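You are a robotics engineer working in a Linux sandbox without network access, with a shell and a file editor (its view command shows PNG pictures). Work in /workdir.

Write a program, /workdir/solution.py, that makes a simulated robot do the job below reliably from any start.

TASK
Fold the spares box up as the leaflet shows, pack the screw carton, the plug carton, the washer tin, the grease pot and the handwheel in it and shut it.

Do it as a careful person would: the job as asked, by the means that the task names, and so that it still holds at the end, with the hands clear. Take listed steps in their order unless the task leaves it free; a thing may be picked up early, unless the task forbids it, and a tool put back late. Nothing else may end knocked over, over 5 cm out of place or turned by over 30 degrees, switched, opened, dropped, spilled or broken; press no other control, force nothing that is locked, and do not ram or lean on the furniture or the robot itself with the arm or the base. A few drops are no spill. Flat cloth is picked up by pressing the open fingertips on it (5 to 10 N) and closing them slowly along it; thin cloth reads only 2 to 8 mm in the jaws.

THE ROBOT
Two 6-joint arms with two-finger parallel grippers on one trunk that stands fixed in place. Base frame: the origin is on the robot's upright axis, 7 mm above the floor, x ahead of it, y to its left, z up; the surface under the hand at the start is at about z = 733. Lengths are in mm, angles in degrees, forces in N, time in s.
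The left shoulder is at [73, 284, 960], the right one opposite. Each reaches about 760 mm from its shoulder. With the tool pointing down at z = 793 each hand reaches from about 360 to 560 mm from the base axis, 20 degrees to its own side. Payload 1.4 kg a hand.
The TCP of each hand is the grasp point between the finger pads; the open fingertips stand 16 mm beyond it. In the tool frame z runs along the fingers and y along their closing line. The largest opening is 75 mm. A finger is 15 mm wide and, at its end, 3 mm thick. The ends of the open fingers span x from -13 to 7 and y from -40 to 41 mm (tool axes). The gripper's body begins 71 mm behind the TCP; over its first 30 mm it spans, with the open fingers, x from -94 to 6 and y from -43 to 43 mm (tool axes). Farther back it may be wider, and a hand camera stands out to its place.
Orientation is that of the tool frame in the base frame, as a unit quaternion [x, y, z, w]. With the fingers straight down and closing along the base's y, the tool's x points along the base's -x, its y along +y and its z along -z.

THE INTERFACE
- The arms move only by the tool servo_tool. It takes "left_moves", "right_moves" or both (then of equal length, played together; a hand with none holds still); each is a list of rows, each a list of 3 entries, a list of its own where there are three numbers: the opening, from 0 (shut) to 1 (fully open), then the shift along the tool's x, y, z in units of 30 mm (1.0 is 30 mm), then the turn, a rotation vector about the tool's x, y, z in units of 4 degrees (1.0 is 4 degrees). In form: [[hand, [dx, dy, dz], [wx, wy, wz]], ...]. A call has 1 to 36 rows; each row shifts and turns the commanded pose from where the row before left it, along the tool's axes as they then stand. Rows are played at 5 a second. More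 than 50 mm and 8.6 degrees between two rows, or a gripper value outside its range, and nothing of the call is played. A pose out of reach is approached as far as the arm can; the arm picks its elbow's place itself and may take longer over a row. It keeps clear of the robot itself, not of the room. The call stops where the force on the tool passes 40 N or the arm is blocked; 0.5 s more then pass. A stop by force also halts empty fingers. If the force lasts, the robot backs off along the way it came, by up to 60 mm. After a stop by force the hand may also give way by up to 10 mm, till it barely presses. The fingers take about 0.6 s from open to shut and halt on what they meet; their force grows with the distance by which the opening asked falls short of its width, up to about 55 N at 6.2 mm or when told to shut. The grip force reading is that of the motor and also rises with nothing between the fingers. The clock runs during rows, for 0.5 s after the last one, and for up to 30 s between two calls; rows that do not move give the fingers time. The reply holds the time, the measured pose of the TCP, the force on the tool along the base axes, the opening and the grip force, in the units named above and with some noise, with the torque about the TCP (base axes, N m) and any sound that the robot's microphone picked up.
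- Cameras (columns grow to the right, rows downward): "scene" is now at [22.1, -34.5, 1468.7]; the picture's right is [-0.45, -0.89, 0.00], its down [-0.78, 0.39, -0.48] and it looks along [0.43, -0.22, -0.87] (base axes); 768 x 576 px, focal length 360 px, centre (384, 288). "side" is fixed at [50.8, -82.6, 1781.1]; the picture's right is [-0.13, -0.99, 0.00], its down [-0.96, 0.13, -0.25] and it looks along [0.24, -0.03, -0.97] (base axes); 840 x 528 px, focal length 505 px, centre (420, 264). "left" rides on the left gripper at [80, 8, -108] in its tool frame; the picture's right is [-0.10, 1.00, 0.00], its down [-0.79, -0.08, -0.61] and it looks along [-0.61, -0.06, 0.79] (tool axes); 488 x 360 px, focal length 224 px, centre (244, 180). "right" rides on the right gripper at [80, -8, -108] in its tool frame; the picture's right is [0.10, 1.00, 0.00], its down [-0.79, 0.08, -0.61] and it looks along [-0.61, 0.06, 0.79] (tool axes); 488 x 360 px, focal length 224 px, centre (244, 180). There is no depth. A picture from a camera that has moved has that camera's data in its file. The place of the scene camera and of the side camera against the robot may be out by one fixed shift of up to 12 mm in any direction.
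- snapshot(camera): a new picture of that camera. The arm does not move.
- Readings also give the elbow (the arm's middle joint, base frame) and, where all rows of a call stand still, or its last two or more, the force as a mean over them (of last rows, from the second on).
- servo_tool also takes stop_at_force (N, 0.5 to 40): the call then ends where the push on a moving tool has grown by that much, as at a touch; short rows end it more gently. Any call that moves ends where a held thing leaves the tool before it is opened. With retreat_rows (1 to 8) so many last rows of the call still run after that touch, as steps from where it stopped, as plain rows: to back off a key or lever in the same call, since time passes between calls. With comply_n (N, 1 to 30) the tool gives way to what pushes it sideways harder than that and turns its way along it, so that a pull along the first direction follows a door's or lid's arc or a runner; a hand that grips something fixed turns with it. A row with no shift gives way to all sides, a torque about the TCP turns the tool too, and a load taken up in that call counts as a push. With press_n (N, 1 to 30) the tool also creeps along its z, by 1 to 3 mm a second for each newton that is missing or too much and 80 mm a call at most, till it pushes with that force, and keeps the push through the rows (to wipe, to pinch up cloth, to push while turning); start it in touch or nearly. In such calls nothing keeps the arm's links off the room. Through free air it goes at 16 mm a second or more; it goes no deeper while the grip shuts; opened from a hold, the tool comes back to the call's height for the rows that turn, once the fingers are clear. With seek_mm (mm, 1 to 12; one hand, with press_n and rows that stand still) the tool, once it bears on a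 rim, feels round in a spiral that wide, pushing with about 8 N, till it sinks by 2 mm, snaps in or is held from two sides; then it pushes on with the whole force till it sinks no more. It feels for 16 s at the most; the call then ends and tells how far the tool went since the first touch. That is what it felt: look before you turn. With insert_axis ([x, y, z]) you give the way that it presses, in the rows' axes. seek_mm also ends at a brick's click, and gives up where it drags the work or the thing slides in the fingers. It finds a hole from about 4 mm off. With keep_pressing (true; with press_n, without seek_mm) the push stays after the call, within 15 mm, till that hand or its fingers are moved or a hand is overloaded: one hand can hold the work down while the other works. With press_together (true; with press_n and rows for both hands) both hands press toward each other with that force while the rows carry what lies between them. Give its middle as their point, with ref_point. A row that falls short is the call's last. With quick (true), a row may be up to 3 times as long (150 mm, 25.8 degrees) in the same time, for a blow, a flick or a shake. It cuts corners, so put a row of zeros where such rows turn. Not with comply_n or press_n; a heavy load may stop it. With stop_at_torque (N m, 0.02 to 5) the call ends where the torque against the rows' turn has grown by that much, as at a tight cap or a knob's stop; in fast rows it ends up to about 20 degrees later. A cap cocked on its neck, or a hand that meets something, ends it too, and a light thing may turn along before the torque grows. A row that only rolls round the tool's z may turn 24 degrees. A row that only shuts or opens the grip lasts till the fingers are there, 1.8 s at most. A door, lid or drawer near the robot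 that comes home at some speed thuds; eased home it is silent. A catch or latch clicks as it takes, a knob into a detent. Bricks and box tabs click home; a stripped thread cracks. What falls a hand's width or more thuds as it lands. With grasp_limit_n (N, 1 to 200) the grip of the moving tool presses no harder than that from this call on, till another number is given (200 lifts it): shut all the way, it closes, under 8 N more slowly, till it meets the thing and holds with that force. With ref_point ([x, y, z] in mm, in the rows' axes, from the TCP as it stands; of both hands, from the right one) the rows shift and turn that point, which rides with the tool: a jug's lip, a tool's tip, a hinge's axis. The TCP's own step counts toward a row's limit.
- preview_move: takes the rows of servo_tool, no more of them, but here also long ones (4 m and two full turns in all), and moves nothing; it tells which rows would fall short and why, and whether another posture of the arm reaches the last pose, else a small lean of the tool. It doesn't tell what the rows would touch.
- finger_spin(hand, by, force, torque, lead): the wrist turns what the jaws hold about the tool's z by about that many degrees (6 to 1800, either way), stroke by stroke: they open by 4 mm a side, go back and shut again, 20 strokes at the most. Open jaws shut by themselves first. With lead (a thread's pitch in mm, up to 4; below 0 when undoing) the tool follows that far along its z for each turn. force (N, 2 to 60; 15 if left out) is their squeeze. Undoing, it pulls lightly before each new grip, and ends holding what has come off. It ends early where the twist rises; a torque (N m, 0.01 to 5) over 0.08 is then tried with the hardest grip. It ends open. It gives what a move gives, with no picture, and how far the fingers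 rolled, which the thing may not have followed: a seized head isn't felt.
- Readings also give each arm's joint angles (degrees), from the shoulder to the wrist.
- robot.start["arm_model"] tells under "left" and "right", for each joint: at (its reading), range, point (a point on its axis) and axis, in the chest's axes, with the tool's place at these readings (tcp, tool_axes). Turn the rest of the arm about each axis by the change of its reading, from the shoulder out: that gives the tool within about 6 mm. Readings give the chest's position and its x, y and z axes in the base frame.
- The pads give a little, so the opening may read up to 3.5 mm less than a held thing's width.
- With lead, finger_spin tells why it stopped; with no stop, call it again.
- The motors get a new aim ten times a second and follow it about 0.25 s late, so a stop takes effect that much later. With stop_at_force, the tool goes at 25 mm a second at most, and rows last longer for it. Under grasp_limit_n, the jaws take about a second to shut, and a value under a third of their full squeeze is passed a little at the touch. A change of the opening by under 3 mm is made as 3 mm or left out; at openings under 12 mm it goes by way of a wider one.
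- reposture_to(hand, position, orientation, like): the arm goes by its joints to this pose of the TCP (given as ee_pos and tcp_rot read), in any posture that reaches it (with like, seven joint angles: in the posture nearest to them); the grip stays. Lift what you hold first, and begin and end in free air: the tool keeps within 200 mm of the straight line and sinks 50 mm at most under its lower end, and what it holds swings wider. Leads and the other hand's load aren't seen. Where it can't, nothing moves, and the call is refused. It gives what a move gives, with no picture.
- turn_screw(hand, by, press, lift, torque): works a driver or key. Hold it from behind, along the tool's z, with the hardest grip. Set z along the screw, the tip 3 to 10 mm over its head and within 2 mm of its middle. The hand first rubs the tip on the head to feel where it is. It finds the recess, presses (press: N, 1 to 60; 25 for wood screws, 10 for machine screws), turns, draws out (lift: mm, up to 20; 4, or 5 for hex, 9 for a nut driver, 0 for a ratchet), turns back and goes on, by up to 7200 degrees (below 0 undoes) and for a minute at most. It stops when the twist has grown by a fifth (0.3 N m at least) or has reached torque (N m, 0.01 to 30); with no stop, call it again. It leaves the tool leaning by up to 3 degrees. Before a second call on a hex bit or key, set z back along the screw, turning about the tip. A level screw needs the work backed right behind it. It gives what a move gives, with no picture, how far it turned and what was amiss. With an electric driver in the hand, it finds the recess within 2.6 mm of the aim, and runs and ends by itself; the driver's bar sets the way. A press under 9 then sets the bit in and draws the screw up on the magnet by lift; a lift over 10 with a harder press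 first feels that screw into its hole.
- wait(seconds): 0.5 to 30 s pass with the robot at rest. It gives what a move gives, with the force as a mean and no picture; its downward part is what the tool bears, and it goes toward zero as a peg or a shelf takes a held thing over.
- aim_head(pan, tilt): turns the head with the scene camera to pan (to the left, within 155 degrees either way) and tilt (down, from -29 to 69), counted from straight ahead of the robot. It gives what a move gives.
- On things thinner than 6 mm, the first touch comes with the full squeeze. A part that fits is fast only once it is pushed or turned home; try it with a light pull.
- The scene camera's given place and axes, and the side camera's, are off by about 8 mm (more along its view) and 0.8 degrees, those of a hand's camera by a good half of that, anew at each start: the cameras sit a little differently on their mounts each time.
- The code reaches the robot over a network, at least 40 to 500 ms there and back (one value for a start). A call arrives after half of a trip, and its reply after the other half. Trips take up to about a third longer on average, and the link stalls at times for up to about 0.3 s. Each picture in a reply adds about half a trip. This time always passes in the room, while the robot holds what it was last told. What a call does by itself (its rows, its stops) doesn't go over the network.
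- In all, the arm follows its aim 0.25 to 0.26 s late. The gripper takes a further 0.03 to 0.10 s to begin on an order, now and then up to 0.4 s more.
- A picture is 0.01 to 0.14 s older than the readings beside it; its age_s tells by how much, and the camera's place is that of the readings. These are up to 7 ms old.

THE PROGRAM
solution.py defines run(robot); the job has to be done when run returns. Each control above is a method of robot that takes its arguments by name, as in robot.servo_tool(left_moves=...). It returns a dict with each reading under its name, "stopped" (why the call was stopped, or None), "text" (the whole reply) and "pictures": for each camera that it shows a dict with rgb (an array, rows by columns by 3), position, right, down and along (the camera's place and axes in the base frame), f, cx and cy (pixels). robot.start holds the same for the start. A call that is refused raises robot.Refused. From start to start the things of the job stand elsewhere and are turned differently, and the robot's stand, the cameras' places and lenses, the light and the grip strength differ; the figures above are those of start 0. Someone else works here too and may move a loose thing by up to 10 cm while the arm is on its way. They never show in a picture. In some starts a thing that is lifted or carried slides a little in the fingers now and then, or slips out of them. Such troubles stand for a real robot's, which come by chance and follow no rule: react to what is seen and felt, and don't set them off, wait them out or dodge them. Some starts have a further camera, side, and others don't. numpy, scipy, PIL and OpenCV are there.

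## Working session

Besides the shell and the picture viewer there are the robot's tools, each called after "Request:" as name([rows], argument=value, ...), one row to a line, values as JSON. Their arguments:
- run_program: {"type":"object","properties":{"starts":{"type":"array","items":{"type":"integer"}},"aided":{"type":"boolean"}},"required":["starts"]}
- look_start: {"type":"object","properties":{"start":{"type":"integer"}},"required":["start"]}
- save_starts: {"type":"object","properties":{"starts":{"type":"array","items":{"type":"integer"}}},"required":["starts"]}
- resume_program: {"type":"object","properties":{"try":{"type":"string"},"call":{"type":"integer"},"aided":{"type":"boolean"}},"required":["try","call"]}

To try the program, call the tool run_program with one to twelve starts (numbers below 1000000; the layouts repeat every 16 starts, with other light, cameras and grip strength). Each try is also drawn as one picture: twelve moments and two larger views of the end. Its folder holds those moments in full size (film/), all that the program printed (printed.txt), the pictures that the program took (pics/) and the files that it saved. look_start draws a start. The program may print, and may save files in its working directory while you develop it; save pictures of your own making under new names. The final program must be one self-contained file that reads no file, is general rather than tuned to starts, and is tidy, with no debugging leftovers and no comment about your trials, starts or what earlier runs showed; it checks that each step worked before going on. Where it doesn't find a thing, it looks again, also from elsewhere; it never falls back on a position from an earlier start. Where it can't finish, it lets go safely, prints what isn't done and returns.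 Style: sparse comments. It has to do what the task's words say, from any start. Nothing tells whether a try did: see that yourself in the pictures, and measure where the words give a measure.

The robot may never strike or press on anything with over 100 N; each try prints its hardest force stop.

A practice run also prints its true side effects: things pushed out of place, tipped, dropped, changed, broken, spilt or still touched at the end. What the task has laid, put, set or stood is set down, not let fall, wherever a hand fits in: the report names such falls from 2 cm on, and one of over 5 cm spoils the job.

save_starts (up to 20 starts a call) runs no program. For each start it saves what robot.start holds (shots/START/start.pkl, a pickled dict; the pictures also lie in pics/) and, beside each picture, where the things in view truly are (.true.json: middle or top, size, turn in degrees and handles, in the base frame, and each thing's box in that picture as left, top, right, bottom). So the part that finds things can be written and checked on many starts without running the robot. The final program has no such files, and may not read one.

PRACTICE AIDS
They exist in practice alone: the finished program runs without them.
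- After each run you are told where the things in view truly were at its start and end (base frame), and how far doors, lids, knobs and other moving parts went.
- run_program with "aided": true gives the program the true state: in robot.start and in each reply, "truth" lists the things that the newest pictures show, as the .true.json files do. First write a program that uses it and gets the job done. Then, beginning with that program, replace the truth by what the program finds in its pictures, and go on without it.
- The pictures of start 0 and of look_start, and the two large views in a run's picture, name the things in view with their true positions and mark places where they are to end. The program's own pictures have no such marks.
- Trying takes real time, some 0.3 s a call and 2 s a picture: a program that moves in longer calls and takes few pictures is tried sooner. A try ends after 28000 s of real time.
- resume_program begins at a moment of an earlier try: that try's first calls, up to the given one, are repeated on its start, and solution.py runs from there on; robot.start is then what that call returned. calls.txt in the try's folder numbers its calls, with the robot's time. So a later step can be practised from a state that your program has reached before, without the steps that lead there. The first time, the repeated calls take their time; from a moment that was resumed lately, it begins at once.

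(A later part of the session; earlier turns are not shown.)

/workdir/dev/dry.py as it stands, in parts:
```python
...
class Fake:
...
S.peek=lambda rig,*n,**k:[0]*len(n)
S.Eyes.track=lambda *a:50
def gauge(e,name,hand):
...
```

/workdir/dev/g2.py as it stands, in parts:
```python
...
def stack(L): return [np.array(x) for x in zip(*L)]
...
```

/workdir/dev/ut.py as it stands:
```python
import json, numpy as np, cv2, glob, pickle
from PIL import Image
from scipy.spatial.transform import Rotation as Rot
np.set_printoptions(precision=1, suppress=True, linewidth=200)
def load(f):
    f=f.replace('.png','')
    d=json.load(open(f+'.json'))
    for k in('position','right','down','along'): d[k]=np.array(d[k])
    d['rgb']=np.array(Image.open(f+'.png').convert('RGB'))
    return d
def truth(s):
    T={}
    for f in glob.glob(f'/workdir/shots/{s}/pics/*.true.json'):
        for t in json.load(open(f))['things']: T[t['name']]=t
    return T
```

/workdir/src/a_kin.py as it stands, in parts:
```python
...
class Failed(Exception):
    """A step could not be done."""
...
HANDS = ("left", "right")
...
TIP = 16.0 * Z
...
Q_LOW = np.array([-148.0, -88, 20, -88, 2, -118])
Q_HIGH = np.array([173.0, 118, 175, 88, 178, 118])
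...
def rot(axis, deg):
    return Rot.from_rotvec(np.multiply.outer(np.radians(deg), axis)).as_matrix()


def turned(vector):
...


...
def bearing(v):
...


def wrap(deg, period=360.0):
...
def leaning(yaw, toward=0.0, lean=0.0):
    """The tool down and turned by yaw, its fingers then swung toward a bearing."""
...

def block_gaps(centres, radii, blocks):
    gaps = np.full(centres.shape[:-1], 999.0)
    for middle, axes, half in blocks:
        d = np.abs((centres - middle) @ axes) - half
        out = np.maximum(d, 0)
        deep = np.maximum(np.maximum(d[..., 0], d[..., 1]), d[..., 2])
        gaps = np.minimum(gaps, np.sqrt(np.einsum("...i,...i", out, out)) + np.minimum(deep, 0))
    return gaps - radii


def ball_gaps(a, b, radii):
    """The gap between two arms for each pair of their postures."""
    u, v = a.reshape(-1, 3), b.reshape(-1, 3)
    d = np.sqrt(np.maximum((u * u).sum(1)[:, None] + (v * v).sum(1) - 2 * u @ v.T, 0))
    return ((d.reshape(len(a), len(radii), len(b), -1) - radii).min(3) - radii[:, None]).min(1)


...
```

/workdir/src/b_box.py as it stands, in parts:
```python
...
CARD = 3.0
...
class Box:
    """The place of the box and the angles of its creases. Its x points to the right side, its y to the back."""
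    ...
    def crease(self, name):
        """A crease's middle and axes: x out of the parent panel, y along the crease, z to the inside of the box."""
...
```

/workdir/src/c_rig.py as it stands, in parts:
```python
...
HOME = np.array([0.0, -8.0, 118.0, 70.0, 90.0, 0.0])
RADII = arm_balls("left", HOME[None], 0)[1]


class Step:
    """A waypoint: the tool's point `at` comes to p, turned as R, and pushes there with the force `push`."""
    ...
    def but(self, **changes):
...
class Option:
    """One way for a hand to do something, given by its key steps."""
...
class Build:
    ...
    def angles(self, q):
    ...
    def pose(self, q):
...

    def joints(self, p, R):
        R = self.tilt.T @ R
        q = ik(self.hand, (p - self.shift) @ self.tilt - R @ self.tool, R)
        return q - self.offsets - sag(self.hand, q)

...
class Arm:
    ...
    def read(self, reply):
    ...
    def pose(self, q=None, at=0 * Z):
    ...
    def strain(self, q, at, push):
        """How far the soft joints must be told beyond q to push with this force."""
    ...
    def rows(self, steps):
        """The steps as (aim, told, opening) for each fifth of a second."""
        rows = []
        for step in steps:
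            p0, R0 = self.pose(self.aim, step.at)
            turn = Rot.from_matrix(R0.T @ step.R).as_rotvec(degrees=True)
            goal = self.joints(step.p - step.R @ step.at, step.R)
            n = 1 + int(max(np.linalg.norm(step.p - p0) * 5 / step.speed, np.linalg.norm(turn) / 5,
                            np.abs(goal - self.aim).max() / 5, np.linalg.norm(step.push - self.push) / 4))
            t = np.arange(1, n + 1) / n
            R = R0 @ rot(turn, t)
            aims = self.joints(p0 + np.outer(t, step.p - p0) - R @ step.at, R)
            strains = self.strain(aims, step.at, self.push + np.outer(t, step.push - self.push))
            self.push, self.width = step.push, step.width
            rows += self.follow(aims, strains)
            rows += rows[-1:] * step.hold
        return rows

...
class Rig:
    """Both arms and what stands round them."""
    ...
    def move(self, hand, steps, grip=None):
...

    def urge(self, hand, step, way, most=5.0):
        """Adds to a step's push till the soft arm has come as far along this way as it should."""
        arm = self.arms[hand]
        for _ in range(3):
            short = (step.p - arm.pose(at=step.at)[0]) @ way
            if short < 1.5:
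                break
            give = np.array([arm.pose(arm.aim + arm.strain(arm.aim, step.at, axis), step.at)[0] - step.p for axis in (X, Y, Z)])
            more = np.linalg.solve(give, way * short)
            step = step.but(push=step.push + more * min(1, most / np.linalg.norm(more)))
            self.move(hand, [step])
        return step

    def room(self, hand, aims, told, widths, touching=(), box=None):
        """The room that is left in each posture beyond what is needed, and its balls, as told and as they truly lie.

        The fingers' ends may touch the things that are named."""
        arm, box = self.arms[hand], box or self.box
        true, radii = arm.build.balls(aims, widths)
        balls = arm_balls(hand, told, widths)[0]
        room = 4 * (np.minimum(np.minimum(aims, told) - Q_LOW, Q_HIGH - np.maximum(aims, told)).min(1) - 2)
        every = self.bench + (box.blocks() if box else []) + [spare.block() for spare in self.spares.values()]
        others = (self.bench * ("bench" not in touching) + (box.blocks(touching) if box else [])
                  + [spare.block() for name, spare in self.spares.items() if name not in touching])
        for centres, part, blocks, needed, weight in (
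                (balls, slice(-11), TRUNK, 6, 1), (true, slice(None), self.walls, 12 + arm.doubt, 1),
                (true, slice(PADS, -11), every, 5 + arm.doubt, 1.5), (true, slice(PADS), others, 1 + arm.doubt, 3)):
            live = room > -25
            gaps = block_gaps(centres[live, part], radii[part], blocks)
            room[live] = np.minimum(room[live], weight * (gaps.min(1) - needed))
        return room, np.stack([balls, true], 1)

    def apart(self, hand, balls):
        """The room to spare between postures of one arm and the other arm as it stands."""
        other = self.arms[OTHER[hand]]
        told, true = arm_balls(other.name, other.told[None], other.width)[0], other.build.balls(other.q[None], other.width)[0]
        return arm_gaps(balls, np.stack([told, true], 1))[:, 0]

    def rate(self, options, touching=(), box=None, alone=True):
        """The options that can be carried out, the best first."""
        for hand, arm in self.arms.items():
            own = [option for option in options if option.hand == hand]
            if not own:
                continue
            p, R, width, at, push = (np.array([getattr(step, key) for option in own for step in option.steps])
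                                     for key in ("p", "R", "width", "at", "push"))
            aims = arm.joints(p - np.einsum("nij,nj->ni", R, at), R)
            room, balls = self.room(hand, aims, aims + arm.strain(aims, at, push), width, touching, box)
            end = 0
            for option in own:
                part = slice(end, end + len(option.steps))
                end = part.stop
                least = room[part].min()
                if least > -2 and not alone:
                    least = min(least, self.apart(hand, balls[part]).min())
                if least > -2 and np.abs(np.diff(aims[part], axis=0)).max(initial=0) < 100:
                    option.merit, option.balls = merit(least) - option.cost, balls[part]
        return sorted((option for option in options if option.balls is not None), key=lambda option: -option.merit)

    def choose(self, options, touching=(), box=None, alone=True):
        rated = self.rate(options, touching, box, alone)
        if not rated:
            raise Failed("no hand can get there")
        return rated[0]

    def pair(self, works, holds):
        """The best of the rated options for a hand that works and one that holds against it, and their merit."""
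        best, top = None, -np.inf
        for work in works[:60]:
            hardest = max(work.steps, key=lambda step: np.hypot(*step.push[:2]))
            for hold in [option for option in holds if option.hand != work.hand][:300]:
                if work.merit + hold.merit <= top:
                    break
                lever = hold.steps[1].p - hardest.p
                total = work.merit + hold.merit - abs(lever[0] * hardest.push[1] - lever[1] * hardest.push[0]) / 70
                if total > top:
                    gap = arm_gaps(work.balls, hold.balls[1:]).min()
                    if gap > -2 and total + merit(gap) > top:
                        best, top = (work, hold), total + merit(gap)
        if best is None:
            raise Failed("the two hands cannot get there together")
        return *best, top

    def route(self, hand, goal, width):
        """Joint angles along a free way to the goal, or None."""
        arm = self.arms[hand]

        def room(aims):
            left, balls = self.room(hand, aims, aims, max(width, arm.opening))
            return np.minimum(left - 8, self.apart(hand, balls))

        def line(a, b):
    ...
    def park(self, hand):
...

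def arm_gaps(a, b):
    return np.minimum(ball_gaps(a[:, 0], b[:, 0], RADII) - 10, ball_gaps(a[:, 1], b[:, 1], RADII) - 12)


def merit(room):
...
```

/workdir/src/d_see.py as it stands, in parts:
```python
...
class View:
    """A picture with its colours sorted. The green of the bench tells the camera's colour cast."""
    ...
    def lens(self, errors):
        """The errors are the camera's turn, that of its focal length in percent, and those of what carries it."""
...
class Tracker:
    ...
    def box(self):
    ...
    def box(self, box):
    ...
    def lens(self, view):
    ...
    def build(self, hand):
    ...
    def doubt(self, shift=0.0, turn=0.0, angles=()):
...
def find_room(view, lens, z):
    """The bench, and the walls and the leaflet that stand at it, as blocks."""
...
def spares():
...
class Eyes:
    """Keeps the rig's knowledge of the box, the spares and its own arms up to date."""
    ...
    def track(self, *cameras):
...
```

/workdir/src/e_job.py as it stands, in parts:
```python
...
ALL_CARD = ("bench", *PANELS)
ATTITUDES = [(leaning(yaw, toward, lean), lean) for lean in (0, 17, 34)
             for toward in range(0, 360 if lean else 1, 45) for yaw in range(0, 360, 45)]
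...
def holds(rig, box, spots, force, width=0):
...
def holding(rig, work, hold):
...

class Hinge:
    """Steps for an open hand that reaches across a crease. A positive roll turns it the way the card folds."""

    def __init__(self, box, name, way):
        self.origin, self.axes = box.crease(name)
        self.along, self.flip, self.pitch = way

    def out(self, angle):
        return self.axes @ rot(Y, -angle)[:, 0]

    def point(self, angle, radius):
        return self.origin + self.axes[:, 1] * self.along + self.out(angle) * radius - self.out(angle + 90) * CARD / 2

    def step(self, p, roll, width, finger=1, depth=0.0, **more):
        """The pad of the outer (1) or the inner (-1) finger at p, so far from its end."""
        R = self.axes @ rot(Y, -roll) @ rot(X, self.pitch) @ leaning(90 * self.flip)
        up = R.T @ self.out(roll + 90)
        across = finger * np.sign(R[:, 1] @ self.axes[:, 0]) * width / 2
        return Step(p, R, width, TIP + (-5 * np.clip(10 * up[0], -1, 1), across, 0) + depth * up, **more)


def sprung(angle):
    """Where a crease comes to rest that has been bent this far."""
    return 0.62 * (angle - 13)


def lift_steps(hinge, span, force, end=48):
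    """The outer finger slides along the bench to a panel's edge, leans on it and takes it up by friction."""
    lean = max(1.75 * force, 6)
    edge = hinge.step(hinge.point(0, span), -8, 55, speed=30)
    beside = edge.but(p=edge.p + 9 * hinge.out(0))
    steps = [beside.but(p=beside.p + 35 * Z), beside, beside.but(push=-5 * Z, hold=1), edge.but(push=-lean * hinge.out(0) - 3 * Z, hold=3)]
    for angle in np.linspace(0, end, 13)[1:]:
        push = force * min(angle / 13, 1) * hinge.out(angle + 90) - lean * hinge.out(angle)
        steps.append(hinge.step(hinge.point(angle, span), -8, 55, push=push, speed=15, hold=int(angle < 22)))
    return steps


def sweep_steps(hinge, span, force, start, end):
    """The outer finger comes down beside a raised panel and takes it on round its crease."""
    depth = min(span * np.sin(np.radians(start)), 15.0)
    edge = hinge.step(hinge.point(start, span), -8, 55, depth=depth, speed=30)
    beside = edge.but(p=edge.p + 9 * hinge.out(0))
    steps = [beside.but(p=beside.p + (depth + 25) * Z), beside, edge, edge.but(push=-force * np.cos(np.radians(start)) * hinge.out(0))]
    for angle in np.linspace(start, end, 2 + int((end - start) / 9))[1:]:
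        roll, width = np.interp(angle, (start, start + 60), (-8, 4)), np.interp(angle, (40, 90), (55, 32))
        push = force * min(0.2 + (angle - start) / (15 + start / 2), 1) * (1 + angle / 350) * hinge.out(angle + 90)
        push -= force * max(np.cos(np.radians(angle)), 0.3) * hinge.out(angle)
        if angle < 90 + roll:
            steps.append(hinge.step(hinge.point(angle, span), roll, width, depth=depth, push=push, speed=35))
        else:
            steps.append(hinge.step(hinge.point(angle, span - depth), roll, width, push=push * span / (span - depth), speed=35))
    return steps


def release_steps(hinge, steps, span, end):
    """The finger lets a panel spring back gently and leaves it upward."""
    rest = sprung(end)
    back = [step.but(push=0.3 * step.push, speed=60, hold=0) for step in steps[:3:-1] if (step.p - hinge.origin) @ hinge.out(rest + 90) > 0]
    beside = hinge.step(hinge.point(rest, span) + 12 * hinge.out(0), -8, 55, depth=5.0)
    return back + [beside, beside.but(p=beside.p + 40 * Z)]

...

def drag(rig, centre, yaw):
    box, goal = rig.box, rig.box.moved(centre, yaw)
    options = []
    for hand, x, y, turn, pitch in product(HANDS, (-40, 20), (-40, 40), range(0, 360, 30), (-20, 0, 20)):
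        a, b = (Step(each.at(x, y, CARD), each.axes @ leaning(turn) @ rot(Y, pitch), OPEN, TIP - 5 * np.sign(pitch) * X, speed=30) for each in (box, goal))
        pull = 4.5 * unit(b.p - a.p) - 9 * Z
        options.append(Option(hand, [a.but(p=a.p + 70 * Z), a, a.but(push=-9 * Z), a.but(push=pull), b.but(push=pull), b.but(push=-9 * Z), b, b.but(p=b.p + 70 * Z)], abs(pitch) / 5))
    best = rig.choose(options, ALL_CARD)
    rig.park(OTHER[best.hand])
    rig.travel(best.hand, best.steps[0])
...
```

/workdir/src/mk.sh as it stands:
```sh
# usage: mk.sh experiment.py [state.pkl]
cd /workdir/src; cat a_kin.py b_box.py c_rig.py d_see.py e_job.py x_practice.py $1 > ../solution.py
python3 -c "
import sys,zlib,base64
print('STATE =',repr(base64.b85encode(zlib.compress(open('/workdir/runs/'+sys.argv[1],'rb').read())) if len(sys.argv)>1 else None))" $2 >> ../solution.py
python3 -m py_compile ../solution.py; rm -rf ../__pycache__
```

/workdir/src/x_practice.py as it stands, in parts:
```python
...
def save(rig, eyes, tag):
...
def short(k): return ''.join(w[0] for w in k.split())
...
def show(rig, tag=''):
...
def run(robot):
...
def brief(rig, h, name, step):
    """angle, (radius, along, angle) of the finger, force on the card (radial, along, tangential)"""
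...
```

```bash
cd /workdir/src; python3 - <<'E'
c=open('c_rig.py').read()
i=c.index('    def urge(self'); j=c.index('    def room(')
c=c[:i]+c[j:]
c=c.replace('''    def joints(self, p, R):
        return self.build.joints(p, R)
''','''    def reached(self, step):
        """Where a step's point truly is: under a push the hand also bends in a way that isn't read."""
        p, R = self.pose(at=step.at)
        return p - R @ (FLEX * (step.push @ R))

    def joints(self, p, R):
        return self.build.joints(p, R)
''')
c=c.replace("HOME =","FLEX = np.array([0.4, 0.45, 0.05])\nHOME =",1)
c=c.replace('''    return np.minimum(ball_gaps(a[:, 0], b[:, 0], RADII) - 10, ball_gaps(a[:, 1], b[:, 1], RADII) - 12)''',
'''    """The room between two arms as they are told, as they lie, and if the first slips to where it is told."""
    return np.min([ball_gaps(a[:, i], b[:, k], RADII) - needed for i, k, needed in ((0, 0, 10), (1, 1, 12), (0, 1, 8))], 0)''')
open('c_rig.py','w').write(c)
e=open('e_job.py').read()
i=e.index('class Hinge'); j=e.index('def drag')
e=e[:i]+'''def sprung(angle):
    """Where a crease comes to rest that has been bent this far."""
    return max(0.63 * (angle - 14), 0)


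class Hinge:
    """A crease, and steps for an open hand that reaches across it. A positive roll turns it the way the card folds."""

    def __init__(self, box, name, way=(0, 1, 0)):
        self.origin, self.axes = box.crease(name)
        self.along, self.flip, self.pitch = way

    def out(self, angle):
        return self.axes @ rot(Y, -angle)[:, 0]

    def point(self, angle, radius):
        return self.origin + self.axes[:, 1] * self.along + self.out(angle) * radius - self.out(angle + 90) * CARD / 2

    def polar(self, p):
        x, _, z = (p - self.origin) @ self.axes
        radius = np.hypot(x, z)
        return wrap(np.degrees(np.arctan2(z, x) + CARD / 2 / radius) - 90) + 90, radius

    def step(self, p, roll, width, finger=1, depth=0.0, **more):
        """The pad of the outer (1) or the inner (-1) finger at p, so far from its end."""
        R = self.axes @ rot(Y, -roll) @ rot(X, self.pitch) @ leaning(90 * self.flip)
        up = R.T @ self.out(roll + 90)
        across = finger * np.sign(R[:, 1] @ self.axes[:, 0]) * width / 2
        return Step(p, R, width, TIP + (-5 * np.clip(10 * up[0], -1, 1), across, 0) + depth * up, **more)


def bend(rig, hand, hinge, steps, most):
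    """Takes a finger round a crease and back, pushing harder while it lags. Returns how far the card was bent."""
    arm, more, peak, done = rig.arms[hand], np.zeros(3), 0.0, []
    for step in steps:
        aim, radius = hinge.polar(step.p)
        axes = hinge.axes @ rot(Y, -aim)
        for _ in range(5):
            done.append(step.but(push=step.push + axes @ more))
            rig.move(hand, done[-1:])
            off = (step.p - arm.reached(done[-1])) @ axes
            if abs(off[0]) > 14 or off[2] < -20:
                print('slip', round(peak), off, end=' ')
                rig.move(hand, [step.but(p=arm.pose(at=step.at)[0], push=0 * Z)])
                return peak
            peak = max(peak, hinge.polar(arm.reached(done[-1]))[0])
            more = np.clip(more + (0.05, 0.1, 0.25) * off, (-1.5, -3, -most), (1.5, 3, most))
            if off[2] < (2 if step is steps[-1] else 5):
                break
    print(f'peak {peak:.0f} more {more[2]:.1f} n{len(done)}', end=' '); brief(rig, hand, hinge.name, done[-1])
    back = [step for step in done[::-1] if hinge.polar(step.p)[0] > sprung(peak)]
    rig.move(hand, [step.but(push=share * step.push, speed=60, hold=0) for step, share in zip(back, np.linspace(0.6, 0, len(back)))])
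    return peak


def lift_steps(hinge, span, force, start, end):
    """The outer finger slides along the bench to a panel's edge, leans on it and takes it up by friction."""
    lean = max((2.3 if start < 3 else 1.6) * force, 7)
    edge = hinge.step(hinge.point(0, span), -8, 20, speed=30)
    beside = edge.but(p=edge.p + 9 * hinge.out(0))
    steps = [beside.but(p=beside.p + 35 * Z, width=55), beside.but(width=55), beside.but(push=-5 * Z, hold=1), edge.but(push=-lean * hinge.out(0) - 3 * Z, hold=2)]
    for angle in np.linspace(0, end, 2 + int(end / 6))[1:]:
        push = force * min(angle / 14, 1) * hinge.out(angle + 90) - lean * hinge.out(angle)
        steps.append(hinge.step(hinge.point(angle, span), -8, 55, push=push, speed=15))
    return steps


def sweep_steps(hinge, span, force, start, end):
    """The outer finger comes down beside a raised panel and takes it on round its crease."""
    depth = min(span * np.sin(np.radians(start)), 15.0)
    edge = hinge.step(hinge.point(start, span), -8, 55, depth=depth, speed=30)
    beside = edge.but(p=edge.p + 9 * hinge.out(0))
    steps = [beside.but(p=beside.p + (depth + 25) * Z), beside, edge, edge.but(push=-force * np.cos(np.radians(start)) * hinge.out(0))]
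    for angle in np.linspace(start, end, 2 + int((end - start) / 13))[1:]:
        roll, width = np.interp(angle, (start, start + 60), (-8, 4)), np.interp(angle, (40, 90), (55, 32))
        push = force * min(0.2 + (angle - start) / (15 + start / 2), 1) * (1 + angle / 500) * hinge.out(angle + 90)
        push -= force * max(np.cos(np.radians(angle)), 0.2) * hinge.out(angle)
        if angle < 90 + roll:
            steps.append(hinge.step(hinge.point(angle, span), roll, width, depth=depth, push=push, speed=35))
        else:
            steps.append(hinge.step(hinge.point(angle, span - depth), roll, width, push=push * span / (span - depth), speed=35))
    return steps


def plan_sweep(rig, box, name, span, force, alongs, spots):
    options = []
    for way in product(alongs, (1, -1), range(-30, 31, 10)):
        hinge = Hinge(box, name, way)
        steps = lift_steps(hinge, span, force, 0, 20)[:4] + sweep_steps(hinge, span, force, 25, 160)[:2:-3][::-1]
        options += [Option(hand, steps, abs(way[2]) / 6 + abs(way[0]) / 40, way) for hand in HANDS]
    return rig.pair(rig.rate(options, ALL_CARD, box), holds(rig, box, spots, 1.15 * force * box.crease(name)[1][:, 0] - 23 * Z))


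def turn_up(rig, name, span, force, goal, alongs, spots):
    eyes = rig.eyes
    work, hold, _ = plan_sweep(rig, rig.box, name, span, force, alongs, spots)
    print('\\n', name, work.hand, work.way, round(_), rig.box.axes.T @ (hold.steps[1].p - rig.box.centre), end=': ')
    with holding(rig, work, hold):
        beyond = 14 + goal / 0.63
        eyes.tracker.doubt(3, 1)
        eyes.track("scene", work.hand)
        for _ in range(9):
            hinge, start = Hinge(rig.box, name, work.way), rig.box.angles[name]; hinge.name = name
            end = 21 if start < 3 else 45 if start < 12 else beyond
            steps = (lift_steps if start < 12 else sweep_steps)(hinge, span, force, start, end)
            rig.move(work.hand, steps[:4])
            rest = max(start, sprung(bend(rig, work.hand, hinge, steps[4:], 1.2 * force)))
            beside = hinge.step(hinge.point(rest, span) + 12 * hinge.out(0), -8, 55)
            rig.move(work.hand, [beside, beside.but(p=beside.p + 40 * Z)])
            rest = eyes.gauge(name, work.hand)
            print('rest', round(rest), end=' || ')
            if rest > goal - 5:
                break
            if end > 90:
                beyond = min(end + (goal - rest), 176)
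    show(rig)


def ear_steps(box, name, R, end):
    hinge, start = Hinge(box, name), box.angles[name]
    hinge.along = np.sign(hinge.axes[2, 1]) * 10
    steps = []
    for angle in np.linspace(start - 12, end, 12):
        ahead = hinge.out(angle + 90)
        at = np.array([-1.0, 0, 8]) + (5, 3, 0) * (ahead @ R)
        steps.append(Step(hinge.point(angle, 40), R, 0, at, ahead * np.clip((angle - start) / 6, 0, 3), 40))
    return [steps[0].but(p=steps[0].p + 45 * Z), *steps]


def plan_ear(rig, box, name, end):
    options = []
    for R, lean in ATTITUDES:
        steps = ear_steps(box, name, R, end)
        options += [Option(hand, [steps[k] for k in (0, 1, 5, 9, -1)], lean / 5, R) for hand in HANDS]
    return rig.pair(rig.rate(options, (name,), box), holds(rig, box, list(product((-50, 50), (-45, 45))), -18 * Z))


def turn_in(rig, name, end=140):
    work, hold, _ = plan_ear(rig, rig.box, name, end)
    print(name, work.hand, work.way[:, 2] * 10, round(_), end=': ')
    with holding(rig, work, hold):
        rig.eyes.tracker.doubt(3, 1)
        rig.eyes.track("scene", work.hand)
        steps = ear_steps(rig.box, name, work.way, end); hinge = Hinge(rig.box, name); hinge.name = name
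        rig.move(work.hand, steps[:2])
        bend(rig, work.hand, hinge, steps[2:], 6)
        p, R = rig.arms[work.hand].pose(at=TIP)
        rig.move(work.hand, [Step(p + 55 * Z, R, 0)])
        rig.eyes.gauge(name, work.hand)
    show(rig)


'''+e[j:]
e=e.replace("-8, 20, speed=30)","-8, 55, speed=30)").replace("35 * Z, width=55), beside.but(width=55),","35 * Z), beside,")
open('e_job.py','w').write(e)
E
cat > x7.py <<'E'


def main(rig, eyes):
    for y in (58,):
        drag(rig,rig.box.centre+(-5,15,0),y); eyes.tracker.doubt(15,8)
        for h in HANDS: rig.park(h)
        eyes.track('scene'); show(rig)
    for name in ('right side','left side'):
        turn_up(rig,name,49,6.5,87,(-40,-20,0,20,40),list(product((-50,-25,0,25,50),(-55,-25,0,25,55))))
    save(rig,eyes,'sides')
    for name in ('left front ear','right front ear','right back ear','left back ear'):
        turn_in(rig,name); save(rig,eyes,short(name))
E
python3 - <<'E'
d=open('../dev/dry.py').read()
d=d.replace("S.Eyes.track=","S.FLEX*=0\nS.Eyes.track=")
open('../dev/dry.py','w').write(d)
E
sh mk.sh x7.py 031_start12/drag.pkl; python3 ../dev/dry.py
```

```text
 right side left (20, -1, -30) -35 [-50. -55.   3.]: peak 20 more 0.5 n4 rest 25 || peak 151 more 2.0 n10 rest 88 || 
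 left side right (40, 1, -20) -41 [25. 55.  3.]: peak 20 more 0.5 n4 rest 25 || peak 152 more 0.9 n10 rest 88 || left front ear right [  0.   0. -10.] -10: peak 140 more 2.1 n11 right front ear left [ 4.  -4.  -8.3] -22: peak 139 more 1.4 n11 right back ear left [ 2.1 -2.1 -9.6] -18: peak 139 more 1.3 n11 left back ear right [ 0.   2.9 -9.6] -31: peak 139 more 1.6 n11 dry ok 27
```

```bash
cd /workdir/dev; cat > P.py <<'E'
import sys,pickle,time,os
sys.dont_write_bytecode=True
for _f in ('a_kin','b_box','c_rig','d_see','e_job'): exec(compile(open(f'/workdir/src/{_f}.py').read(),f'/workdir/src/{_f}.py','exec'))
np.set_printoptions(precision=1,suppress=True,linewidth=200)
from ut import truth
def scene(n):
    """rig for a layout, in the true frame"""
    class R: start=pickle.load(open(f'/workdir/shots/{n}/start.pkl','rb'))
    rig=Rig(R); T=truth(n); b=T['spares box']; z=b['foot_top_z'][0]; rig.box=Box([*b['centre'][:2],z],b['yaw'])
    v=View('scene',R.start['pictures']['scene']); rig.bench,rig.walls=find_room(v,v.lens(np.zeros(7)),z)
    m,A,h=rig.walls[2]; B=rig.bench[0][1]
    u=(np.array(T['leaflet']['centre'])@B)[1] if 'leaflet' in T else (rig.bench[0][0]@B)[1]-rig.bench[0][2][1]+570
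    rig.walls[2]=(m+B[:,1]*(u-m@B[:,1]),A,h)
    for a in rig.arms.values(): a.doubt=0
    for k,s in spares().items():
        if k in T: s.foot,s.yaw=np.r_[T[k]['centre'][:2],z],T[k]['yaw']; rig.spares[k]=s
    rig.B=B; rig.byaw=bearing(B[:,0]); rig.wall=(rig.bench[0][0]@B)[0]+rig.bench[0][2][0]; rig.end=(rig.bench[0][0]@B)[1]-rig.bench[0][2][1]; rig.leaf=u-210
    return rig
E
python3 - <<'E'
from P import *
for n in range(16):
    r=scene(n); c=r.box.centre@r.B
    print(n,'byaw',r.byaw.round(),'wall',round(r.wall),'end',round(r.end),'leafR',round(r.leaf),'box v,u',c[:2].round(),'dyaw',round(r.box.yaw-r.byaw),'items',[tuple((s.foot@r.B)[:2].round().astype(int).tolist()) for s in r.spares.values()])
E
```

```text
0 byaw -2.0 wall 686 end -595 leafR -235 box v,u [369. -27.] dyaw -2 items [(332, -366), (245, -269), (466, -373), (248, -357), (581, -400)]
1 byaw 40.0 wall 656 end -586 leafR -196 box v,u [357. -86.] dyaw 0 items [(264, -342), (412, -341), (495, -368), (371, -459), (528, -479)]
2 byaw 6.0 wall 709 end -457 leafR -97 box v,u [390. 138.] dyaw 34 items [(386, -166), (390, -282), (514, -255), (305, -105), (543, -166)]
3 byaw 40.0 wall 684 end -576 leafR -216 box v,u [390. -62.] dyaw 28 items [(300, -353), (328, -501), (492, -491), (398, -426), (476, -363)]
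4 byaw 48.0 wall 612 end -673 leafR -313 box v,u [ 270. -130.] dyaw 2 items [(462, -367), (294, -446), (424, -484), (328, -531), (214, -517)]
5 byaw 44.0 wall 722 end -674 leafR -292 box v,u [ 391. -102.] dyaw 36 items [(466, -511), (341, -548), (559, -338), (340, -459), (302, -371)]
6 byaw 46.0 wall 615 end -765 leafR -405 box v,u [ 289. -186.] dyaw 6 items [(203, -459), (193, -548), (392, -469), (283, -662), (433, -582)]
7 byaw 47.0 wall 663 end -618 leafR -231 box v,u [381. -97.] dyaw -5 items [(248, -427), (367, -415), (456, -394), (429, -493), (320, -537)]
8 byaw 50.0 wall 625 end -669 leafR -262 box v,u [ 335. -112.] dyaw -1 items [(276, -394), (280, -576), (380, -390), (203, -286), (382, -476)]
9 byaw 46.0 wall 590 end -661 leafR -267 box v,u [ 300. -145.] dyaw 10 items [(279, -393), (439, -393), (172, -443), (289, -534), (468, -555)]
10 byaw 46.0 wall 584 end -585 leafR -242 box v,u [329. -97.] dyaw -1 items [(375, -557), (520, -357), (360, -396), (288, -535), (234, -428)]
11 byaw 44.0 wall 580 end -746 leafR -366 box v,u [ 271. -213.] dyaw 4 items [(316, -678), (368, -490), (302, -590), (252, -498), (173, -508)]
12 byaw 40.0 wall 600 end -689 leafR -281 box v,u [ 284. -190.] dyaw 4 items [(233, -488), (498, -454), (328, -481), (315, -551), (509, -330)]
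13 byaw 51.0 wall 584 end -678 leafR -283 box v,u [ 307. -131.] dyaw 4 items [(289, -429), (272, -518), (483, -427), (377, -575), (411, -414)]
14 byaw 40.0 wall 652 end -647 leafR -287 box v,u [ 326. -146.] dyaw -10 items [(284, -571), (562, -353), (374, -425), (292, -434), (472, -566)]
15 byaw 48.0 wall 615 end -744 leafR -384 box v,u [ 274. -161.] dyaw -8 items [(370, -664), (406, -389), (251, -449), (354, -549), (494, -436)]
```

```bash
cd /workdir/src; python3 - <<'E'
a=open('a_kin.py').read()
a=a.replace('''    return Rot.from_rotvec(np.multiply.outer(np.radians(deg), axis)).as_matrix()
''','''    x, y, z = axis
    K, angle = np.array([[0, -z, y], [z, 0, -x], [-y, x, 0]]), np.radians(deg)[..., None, None]
    return np.eye(3) + np.sin(angle) * K + (1 - np.cos(angle)) * (K @ K)
''')
i=a.index('def block_gaps'); j=a.index('def ball_gaps')
a=a[:i]+'''def block_gaps(centres, radii, blocks):
    """Each ball's gap to the nearest block, as far as it is under 80."""
    radii = np.broadcast_to(radii, centres.shape[:-1])
    gaps, heights = np.full(radii.shape, 80.0), centres[..., 2] - radii
    for middle, axes, half in blocks:
        near = heights - gaps < middle[2] + np.abs(axes[2]) @ half
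        d = np.abs((centres[near] - middle) @ axes) - half
        out = np.maximum(d, 0)
        deep = np.maximum(np.maximum(d[:, 0], d[:, 1]), d[:, 2])
        gaps[near] = np.minimum(gaps[near], np.sqrt(np.einsum("ni,ni->n", out, out)) + np.minimum(deep, 0) - radii[near])
    return gaps


'''+a[j:]
open('a_kin.py','w').write(a)
c=open('c_rig.py').read()
c=c.replace("R = R0 @ rot(turn, t)","R = R0 @ turned(np.outer(t, turn))")
i=c.index('    def rate(self'); j=c.index('    def choose(')
c=c[:i]+'''    def rate(self, options, touching=(), box=None, alone=True):
        """Those of the options, each of as many steps, that can be carried out: the best first."""
        rated = []
        for hand, arm in self.arms.items():
            own = [option for option in options if option.hand == hand]
            if not own:
                continue
            p, R, width, at, push = (np.array([[getattr(step, key) for step in option.steps] for option in own])
                                     for key in ("p", "R", "width", "at", "push"))
            aims = arm.joints(p - np.einsum("...ij,...j", R, at), R)
            kept = np.flatnonzero(((aims > Q_LOW) & (aims < Q_HIGH)).all((1, 2)) & (np.ptp(aims, axis=1).max(1) < 130))
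            aims, width, at, push = aims[kept], width[kept], at[kept], push[kept]
            told = aims + arm.strain(aims, at, push)
            room, balls = self.room(hand, aims.reshape(-1, 6), told.reshape(-1, 6), width.ravel(), touching, box)
            for k, least, own_balls in zip(kept, room.reshape(width.shape).min(1), balls.reshape(width.shape + balls.shape[1:])):
                if least > -2 and not alone:
                    least = min(least, self.apart(hand, own_balls).min())
                if least > -2:
                    own[k].merit, own[k].balls = merit(least) - own[k].cost, own_balls
                    rated.append(own[k])
        return sorted(rated, key=lambda option: -option.merit)

'''+c[j:]
open('c_rig.py','w').write(c)
E
cd ../dev; cat > w1.py <<'E'
from P import *
import cProfile,pstats
r=scene(12); r.spares={}
spots=list(product((-50,-25,0,25,50),(-55,-25,0,25,55)))
b=Box(r.B@(275,-230,0)+Z*741,44)
cProfile.run("x=plan_sweep(r,b,'right side',49,6.5,(-40,-20,0,20,40),spots)",'/tmp/p'); print(x[2])
pstats.Stats('/tmp/p').sort_stats('cumtime').print_stats(14)
E
python3 w1.py | grep -E "^-|src|seconds" | cut -c1-120
```

```text
-32.827805542963915
         770405 function calls (770243 primitive calls) in 6.228 seconds
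        1    0.013    0.013    6.227    6.227 /workdir/src/e_job.py:118(plan_sweep)
        1    0.049    0.049    5.182    5.182 /workdir/src/c_rig.py:212(pair)
     6203    0.062    0.000    5.117    0.001 /workdir/src/c_rig.py:289(arm_gaps)
    18609    3.248    0.000    4.990    0.000 /workdir/src/a_kin.py:150(ball_gaps)
        1    0.038    0.038    0.813    0.813 /workdir/src/e_job.py:15(holds)
        2    0.007    0.003    0.696    0.348 /workdir/src/c_rig.py:184(rate)
        4    0.007    0.002    0.556    0.139 /workdir/src/c_rig.py:159(room)
       16    0.421    0.026    0.451    0.028 /workdir/src/a_kin.py:137(block_gaps)
```

```bash
cd /workdir/src; python3 - <<'E'
c=open('c_rig.py').read()
i=c.index('    def pair(self'); j=c.index('    def route(')
c=c[:i]+'''    def pair(self, works, holds):
        """The best of the rated options for a hand that works and one that holds against it, and their merit."""
        best, top = None, -np.inf
        for hand in HANDS:
            own = [option for option in holds if option.hand != hand][:600]
            if not own:
                continue
            merits, spots, balls = map(np.array, zip(*((hold.merit, hold.steps[1].p, hold.balls[1:]) for hold in own)))
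            for work in [option for option in works if option.hand == hand][:30]:
                hardest = max(work.steps, key=lambda step: np.hypot(*step.push[:2]))
                totals = work.merit + merits - np.abs(np.cross(spots - hardest.p, hardest.push)[:, 2]) / 70
                left = np.flatnonzero(totals > top)
                bounds = totals[left] + merit(arm_gaps(work.balls, balls[left], BULK).min(0))
                for bound, k in sorted(zip(bounds, left), reverse=True):
                    if bound <= top:
                        break
                    total = totals[k] + merit(arm_gaps(work.balls, balls[k:k + 1]).min())
                    if total > top:
                        best, top = (work, own[k]), total
        if best is None:
            raise Failed("the two hands cannot get there together")
        return *best, top

'''+c[j:]
i=c.index('def arm_gaps')
c=c[:i]+'''def arm_gaps(a, b, part=slice(None)):
    """The room between each posture a of one arm and each series of postures b of the other.

    It is the least of that as they are told, as they lie, and if the first slips to where it is told."""
    flat = b.reshape(-1, *b.shape[2:])
    gaps = [ball_gaps(a[:, i, part], flat[:, k, part], RADII[part]) - needed for i, k, needed in ((0, 0, 10), (1, 1, 12), (0, 1, 8))]
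    return np.reshape(gaps, (3, len(a), *b.shape[:2])).min((0, 3))


def merit(room):
    return np.where(room > -2, -25 * np.exp(-room / 14), -np.inf)
'''
c=c.replace("arm_gaps(balls, np.stack([told, true], 1))[:, 0]","arm_gaps(balls, np.stack([told, true], 1)[None])[:, 0]")
c=c.replace('''HOME[None], 0)[1]
''','''HOME[None], 0)[1]
BULK = [22, 24, 28, 30, 31, 32, 35, 36, 37, 38]
''',1)
open('c_rig.py','w').write(c)
a=open('a_kin.py').read()
a=a.replace("d.reshape(len(a), len(radii), len(b), -1)","d.reshape(len(a), len(radii), len(b), len(radii))")
open('a_kin.py','w').write(a)
E
cd ../dev; cat > w1.py <<'E'
from P import *
r=scene(int(sys.argv[1])); r.spares={}; name=sys.argv[2]+' side'
spots=list(product((-50,-15,15,50),(-55,-25,0,25,55))); t0=time.time()
for dy in (-15,0,15,30):
  for gap in (25,70,115):
    print('dy',dy,'gap',gap,end=': ')
    for u in (-220,-150,-80,-10):
        b=Box(r.B@(r.wall-121-150-gap,u,0)+Z*741,r.byaw+dy)
        try: w,h,m=plan_sweep(r,b,name,49,6.5,(-40,-20,0,20,40),spots); print(f'{m:4.0f}{w.hand[0]}{w.way[0]:4}{w.way[2]:4} h%4.0f%4.0f'%tuple((h.steps[1].p-b.centre)@b.axes)[:2],end=' | ')
        except Failed: print(' '*23,end=' | ')
    print()
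print(time.time()-t0)
E
export OMP_NUM_THREADS=1 OPENBLAS_NUM_THREADS=1; python3 w1.py 12 right > /tmp/a & python3 w1.py 12 left > /tmp/b; wait; cat /tmp/a /tmp/b; python3 w1.py 3 right > /tmp/a & python3 w1.py 3 left > /tmp/b; wait; cat /tmp/a /tmp/b
```

```text
dy -15 gap 25:                         |  -52l -40 -10 h -50  25 |  -51l -40  10 h -50 -25 |  -64l -40  30 h -50 -55 | 
dy -15 gap 70:  -26l   0 -30 h -50 -55 |  -29l   0 -30 h -50 -55 |  -35l   0 -30 h  50 -55 |  -88l   0 -10 h -50 -55 | 
dy -15 gap 115:  -25l   0 -30 h -50 -55 |  -29l   0 -30 h  50 -55 |  -46r -40  30 h  50  -0 |                         | 
dy 0 gap 25:                         |                         |                         |                         | 
dy 0 gap 70:  -24l  20 -30 h -50 -25 |  -25l -20 -30 h -50 -55 |  -43l  40   0 h -50 -55 |  -68l  20   0 h -50 -55 | 
dy 0 gap 115:  -24l   0 -30 h -50 -55 |  -36l -40 -30 h -15 -55 |  -60r -20  30 h  50  55 |  -74r -40  30 h  50  55 | 
dy 15 gap 25:  -33l  40 -30 h -50   0 |  -38l  20 -30 h -50 -25 |                         |                         | 
dy 15 gap 70:  -23l   0 -30 h -50 -25 |  -21l -40 -30 h -50 -55 |  -35l -40 -10 h -50 -55 |  -66l   0   0 h -50 -55 | 
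dy 15 gap 115:  -25l -20 -30 h -50 -55 |  -22l -40 -10 h -50 -55 |  -45l -40  30 h -50 -55 |                         | 
dy 30 gap 25:  -25l  20 -30 h -50  25 |  -31l   0 -30 h -50   0 |                         |                         | 
dy 30 gap 70:  -20l -20 -30 h -50 -25 |  -22l -40 -20 h -50 -55 |  -32l -40 -10 h -50 -55 |  -59l -20   0 h -50 -55 | 
dy 30 gap 115:  -24l -40 -20 h -50 -55 |  -21l -40   0 h -50 -55 |  -38l -40  30 h -50 -55 |  -66l -40   0 h -50 -55 | 
53.41523480415344
dy -15 gap 25:  -21r  40 -20 h  50 -25 |  -28r  40 -30 h  50 -25 |                         |                         | 
dy -15 gap 70:  -22r  40 -30 h  50 -25 |                         |                         |                         | 
dy -15 gap 115:                         |                         |                         |                         | 
dy 0 gap 25:  -18r   0 -20 h  50  25 |  -20r  40 -20 h  50 -25 |  -29r  40 -30 h  50 -25 |                         | 
dy 0 gap 70:  -17r  40 -20 h  50 -25 |  -23r  40 -30 h  50 -25 |                         |                         | 
dy 0 gap 115:  -22r  40 -20 h  50 -25 |                         |                         |                         | 
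dy 15 gap 25:  -17r   0 -20 h  50  25 |  -18r  20 -20 h  50  -0 |  -23r  40 -20 h  50 -25 |  -43r  40 -30 h  50 -25 | 
dy 15 gap 70:  -15r   0 -20 h  50  -0 |  -19r  40 -20 h  50 -25 |  -30r  40 -30 h  50 -25 |                         | 
dy 15 gap 115:  -16r  40 -20 h  50 -25 |  -25r  40 -30 h  50 -25 |                         |                         | 
dy 30 gap 25:  -18r   0 -20 h  50  25 |  -18r   0 -20 h  50  25 |  -20r  20 -20 h  50  -0 |  -35r  40 -20 h  50 -25 | 
dy 30 gap 70:  -13r   0 -10 h  50  -0 |  -17r  40 -10 h  50 -25 |  -27r  40 -20 h  50 -25 |  -33r  40 -30 h  50 -25 | 
dy 30 gap 115:  -15r  40 -10 h  50 -25 |  -22r  40 -20 h  50 -55 |  -31r  40 -30 h  50 -25 |                         | 
45.17717123031616
dy -15 gap 25:  -44l   0 -20 h -50 -25 |  -36l -40 -10 h -50 -55 |  -39l -20  10 h -50 -25 |  -45l -40  20 h -50 -55 | 
dy -15 gap 70:  -26l   0 -30 h -50 -55 |  -23l   0   0 h -50  -0 |  -28l   0 -30 h -50 -55 |  -35l   0 -30 h  50 -55 | 
dy -15 gap 115:  -24l   0 -30 h -50 -55 |  -24l   0 -30 h -50 -55 |  -29l   0 -30 h  50 -55 |  -51l  20 -10 h  15 -55 | 
dy 0 gap 25:  -36l -40 -20 h -50 -55 |                         |                         |                         | 
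dy 0 gap 70:  -21l  20   0 h -50  25 |  -20l -40   0 h -50 -55 |  -23l -40  10 h -50 -55 |  -37l -40 -20 h -50 -55 | 
dy 0 gap 115:  -22l  20 -30 h -50 -25 |  -21l -20 -30 h -50 -55 |  -26l -40 -30 h -50 -55 |  -45l -40  20 h -50 -55 | 
dy 15 gap 25:  -31l  40 -30 h -50  25 |  -31l  40 -30 h -50  25 |  -37l  40 -30 h -50   0 |                         | 
dy 15 gap 70:  -17l   0 -10 h -50   0 |  -17l   0 -20 h -50   0 |  -20l -40 -30 h -50 -55 |  -29l -40 -20 h -50 -55 | 
dy 15 gap 115:  -21l  20 -30 h -50 -25 |  -15l -20  10 h -50 -25 |  -20l -40   0 h -50 -55 |  -33l -40  20 h -50 -25 | 
dy 30 gap 25:  -20l  40 -30 h -50  25 |  -20l  40 -30 h -50  25 |  -27l   0 -30 h -50   0 |                         | 
dy 30 gap 70:  -14l   0 -30 h -50   0 |  -15l   0 -20 h -50   0 |  -19l -20 -20 h -50 -25 |  -32l   0   0 h -50 -55 | 
dy 30 gap 115:  -11l   0   0 h -50   0 |  -13l -20   0 h -50 -25 |  -17l -20   0 h -50 -25 |  -34l -40  20 h -50 -25 | 
49.137386083602905
dy -15 gap 25:  -17r  40 -20 h  50 -25 |  -24r  40 -30 h  50 -25 |                         |                         | 
dy -15 gap 70:  -18r   0 -20 h  50  25 |  -23r  40 -30 h  50 -25 |                         |                         | 
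dy -15 gap 115:  -16r   0 -20 h  50   0 |  -32r  40 -30 h  50 -25 |                         |                         | 
dy 0 gap 25:  -19r  40 -10 h  50  -0 |  -20r  20 -10 h  50  25 |  -23r  40 -20 h  50  -0 |  -33r  40 -20 h  50 -25 | 
dy 0 gap 70:  -16r   0 -20 h  50  25 |  -17r  20 -20 h  50  -0 |  -23r  40 -30 h  50 -25 |                         | 
dy 0 gap 115:  -16r   0 -20 h  50  25 |  -19r  40 -20 h  50 -25 |  -35r  40 -30 h  50 -25 |                         | 
dy 15 gap 25:  -18r -20 -10 h  50  55 |  -19r   0 -20 h  50  25 |  -31r   0 -20 h  50  55 |                         | 
dy 15 gap 70:  -17r   0 -20 h  50  25 |  -16r   0 -20 h  50  25 |  -18r  40 -20 h  50 -25 |  -30r  40 -30 h  50 -25 | 
dy 15 gap 115:  -16r   0 -20 h  50  25 |  -16r  20 -20 h  50 -25 |  -23r  40 -20 h  50 -55 |  -46r  40 -30 h  50 -25 | 
dy 30 gap 25:  -22r   0   0 h  50  55 |  -22r -20  20 h  50  -0 |  -37r  20  20 h  15 -55 |                         | 
dy 30 gap 70:  -19r -40 -20 h  50  55 |  -18r   0 -20 h  50  25 |  -17r   0 -20 h  50  -0 |  -31r   0 -20 h  50  -0 | 
dy 30 gap 115:  -17r   0 -20 h  50  -0 |  -18r  20 -20 h  50  -0 |  -18r  20 -20 h  50 -25 |  -30r  40 -20 h  50 -55 | 
78.82626795768738
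```

```bash
cd /workdir/src; cat >> x_practice.py <<'E'


def goto(rig, gap, u, dy):
    m, B, h = rig.bench[0]; c = B @ (m @ B[:, 0] + h[0] - 271 - gap, u, rig.box.centre[2]); yaw = bearing(B[:, 0]) + dy
    for _ in range(3):
        if np.linalg.norm(c - rig.box.centre) < 12 and abs(yaw - rig.box.yaw) < 4: break
        drag(rig, c, yaw); rig.eyes.tracker.doubt(15, 8)
        for hand in HANDS: rig.park(hand)
        print('drag', rig.eyes.track('scene'), (rig.box.centre - c)[:2].round(), round(rig.box.yaw - yaw), end=' ')
E
cat > x7.py <<'E'


def main(rig, eyes):
    goto(rig,60,-215,15); save(rig,eyes,'drag')
    for name in ('right side','left side'):
        turn_up(rig,name,49,6.5,87,(-40,-20,0,20,40),list(product((-50,-25,0,25,50),(-55,-25,0,25,55))))
    save(rig,eyes,'sides')
    for name in ('left front ear','right front ear','right back ear','left back ear'):
        turn_in(rig,name); save(rig,eyes,short(name))
E
sh mk.sh x7.py 031_start12/drag.pkl; python3 ../dev/dry.py | cut -c1-300
```

```text
drag 50 [0. 0.] 0 
 right side left (20, -1, -30) -19 [-50.  -0.   3.]: peak 20 more 0.4 n4 rest 25 || peak 151 more 1.9 n10 rest 88 || 
 left side right (40, 1, -20) -31 [25. -0.  3.]: peak 20 more 0.4 n4 rest 25 || peak 152 more 0.6 n10 rest 88 || left front ear right [  0.   0. -10.] -11: peak 140 more 2.0 n11 right front ear right [ 2.1  2.1 -9.6] -16: peak 139 more 1.6 n11 right back ear left [  0.   0. -10.] -19: peak 139 more Traceback (most recent call last):
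  File "/workdir/src/../dev/dry.py", line 21, in <module>
    S.main(rig,eyes)
    ~~~~~~^^^^^^^^^^
  File "/workdir/solution.py", line 1275, in main
    turn_in(rig,name); save(rig,eyes,short(name))
    ~~~~~~~^^^^^^^^^^
  File "/workdir/solution.py", line 1130, in turn_in
    work, hold, _ = plan_ear(rig, rig.box, name, end)
                    ~~~~~~~~^^^^^^^^^^^^^^^^^^^^^^^^^
  File "/workdir/solution.py", line 1126, in plan_ear
    return rig.pair(rig.rate(options, (name,), box), holds(rig, box, list(product((-50, 50), (-45, 45))), -18 * Z))
           ~~~~~~~~^^^^^^^^^^^^^^^^^^^^^^^^^^^^^^^^^^^^^^^^^^^^^^^^^^^^^^^^^^^^^^^^^^^^^^^^^^^^^^^^^^^^^^^^^^^^^^^^
  File "/workdir/solution.py", line 468, in pair
    raise Failed("the two hands cannot get there together")
solution.Failed: the two hands cannot get there together
```

Request:
resume_program(try="031_start12", call=55, aided=true)

```text
start 12: the program ran to its end; ended at 309 s after 106 calls; force stops 1, the hardest at 40 N; side effects: spares is still touched; picture: runs/039_start12/film.png
truly, at the start (base frame, mm): spares box middle [340.0, 34.0, 742.0], turned 44.0 degrees; screw carton middle [490.0, -228.0, 752.0], turned -105.0 degrees; spares box inside top [339.0, 35.0, 744.0], turned 44.0 degrees; plug carton middle [673.0, -34.0, 752.0], turned -43.0 degrees; washer tin middle [559.0, -162.0, 751.0], turned 178.0 degrees; grease pot middle [594.0, -225.0, 753.0], turned -139.0 degrees; handwheel middle [603.0, 69.0, 753.0], turned 52.0 degrees; spares box back wall middle [259.0, 117.0, 742.0], turned to -0.0 degrees (shut 90.0, open 0.0); spares box left front ear middle [332.0, -138.0, 742.0], turned to -0.0 degrees (shut 90.0, open 0.0); spares box right side middle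 [430.0, 122.0, 742.0], turned to 0.0 degrees (shut 90.0, open 0.0); spares box right back ear middle [349.0, 205.0, 742.0], turned to 0.0 degrees (shut 90.0, open 0.0); leaflet middle [459.0, 287.0, 888.0], turned -51.0 degrees; spares box left side middle [250.0, -54.0, 742.0], turned to 0.0 degrees (shut 90.0, open 0.0); spares box left back ear middle [169.0, 29.0, 742.0], turned to 0.0 degrees (shut 90.0, open 0.0); spares box front wall middle [421.0, -49.0, 742.0], turned to -0.0 degrees (shut 90.0, open 0.0); spares box lid middle [181.0, 196.0, 742.0], turned to 0.0 degrees (shut 90.0, open 0.0)
truly, at the end (base frame, mm): spares box middle [345.0, 11.0, 742.0], turned 47.0 degrees; screw carton middle [490.0, -228.0, 752.0], turned -105.0 degrees; spares box inside top [344.0, 12.0, 744.0], turned 47.0 degrees; plug carton middle [673.0, -34.0, 752.0], turned -43.0 degrees; washer tin middle [559.0, -162.0, 751.0], turned 178.0 degrees; grease pot middle [594.0, -225.0, 753.0], turned -139.0 degrees; handwheel middle [603.0, 69.0, 753.0], turned 52.0 degrees; spares box left side middle [259.0, -81.0, 743.0], turned to 1.5 degrees (shut 90.0, open 0.0); spares box right side middle [417.0, 86.0, 767.0], turned to 83.8 degrees (shut 90.0, open 0.0); spares box left front ear middle [344.0, -161.0, 743.0], turned to 0.0 degrees (shut 90.0, open 0.0); spares box right back ear middle [336.0, 169.0, 766.0], turned to -9.2 degrees (shut 90.0, open 0.0); spares box back wall middle [261.0, 91.0, 742.0], turned to 0.0 degrees (shut 90.0, open 0.0); spares box right front ear middle [505.0, 9.0, 766.0], turned to -9.2 degrees (shut 90.0, open 0.0); spares box front wall middle [430.0, -69.0, 742.0], turned to 0.1 degrees (shut 90.0, open 0.0); spares box left back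 ear middle [175.0, -1.0, 743.0], turned to 0.1 degrees (shut 90.0, open 0.0); spares box wall top middle [450.0, -88.0, 742.0], turned to -0.0 degrees (shut 90.0, open 0.0)
truly, parts that move: spares box back wall turns from 90 (shut) to 0 (open) degrees: -0 at the start, -0 to -0 on the way, 0 at the end; spares box left front ear turns from 90 (shut) to 0 (open) degrees: -0 at the start, -0 to -0 on the way, 0 at the end; spares box right side turns from 90 (shut) to 0 (open) degrees: 0 at the start, 0 to 145 on the way, 83.8 at the end; spares box right back ear turns from 90 (shut) to 0 (open) degrees: 0 at the start, -23.4 to 0 on the way, -9.2 at the end; spares box left side turns from 90 (shut) to 0 (open) degrees: 0 at the start, 0 to 16.6 on the way, 1.5 at the end; spares box left back ear turns from 90 (shut) to 0 (open) degrees: 0 at the start, 0 to 0.1 on the way, 0.1 at the end; spares box front wall turns from 90 (shut) to 0 (open) degrees: -0 at the start, -0 to 0.1 on the way, 0.1 at the end; spares box lid turns from 90 (shut) to 0 (open) degrees: 0 at the start, 0 to 0 on the way, 0 at the end
drag 95 [ 7. -5.] -9 drag 110 [ 7. -3.] -8 drag 103 [ 8. -1.] -8 <drag@16>

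 right side left (20, -1, -30) -23 [-50.  -0.   3.]: peak 22 more 2.4 n5 23 r42 y23 a26 F-14,-3,8 | rest 5 || peak 46 more 0.0 n8 49 r42 y23 a50 F-9,-3,7 | rest 23 || peak 144 more 2.3 n14 145 r32 y23 a147 F-5,-3,16 | rest 84 || SHOW  ([343.0, 11.0], 46.0, 0) [356.4   6.2 739.7] 45.9 rs=84/84 rfe=-9/-9 rbe=-9/-9

 left side right (40, 1, -20) -27 [50. -0.  3.]: peak 19 more 1.8 n5 17 r43 y43 a22 F-17,-3,7 | rest 1 || 
ERR Failed('the right arm was stopped: stopped in row 15 (left hand): the force on the tool passed its limit at 40 N (the readings are from after the stop); the commanded pose is now the measured one') ['main:1272', 'turn_up:1097', 'move:393', 'play:390']
```

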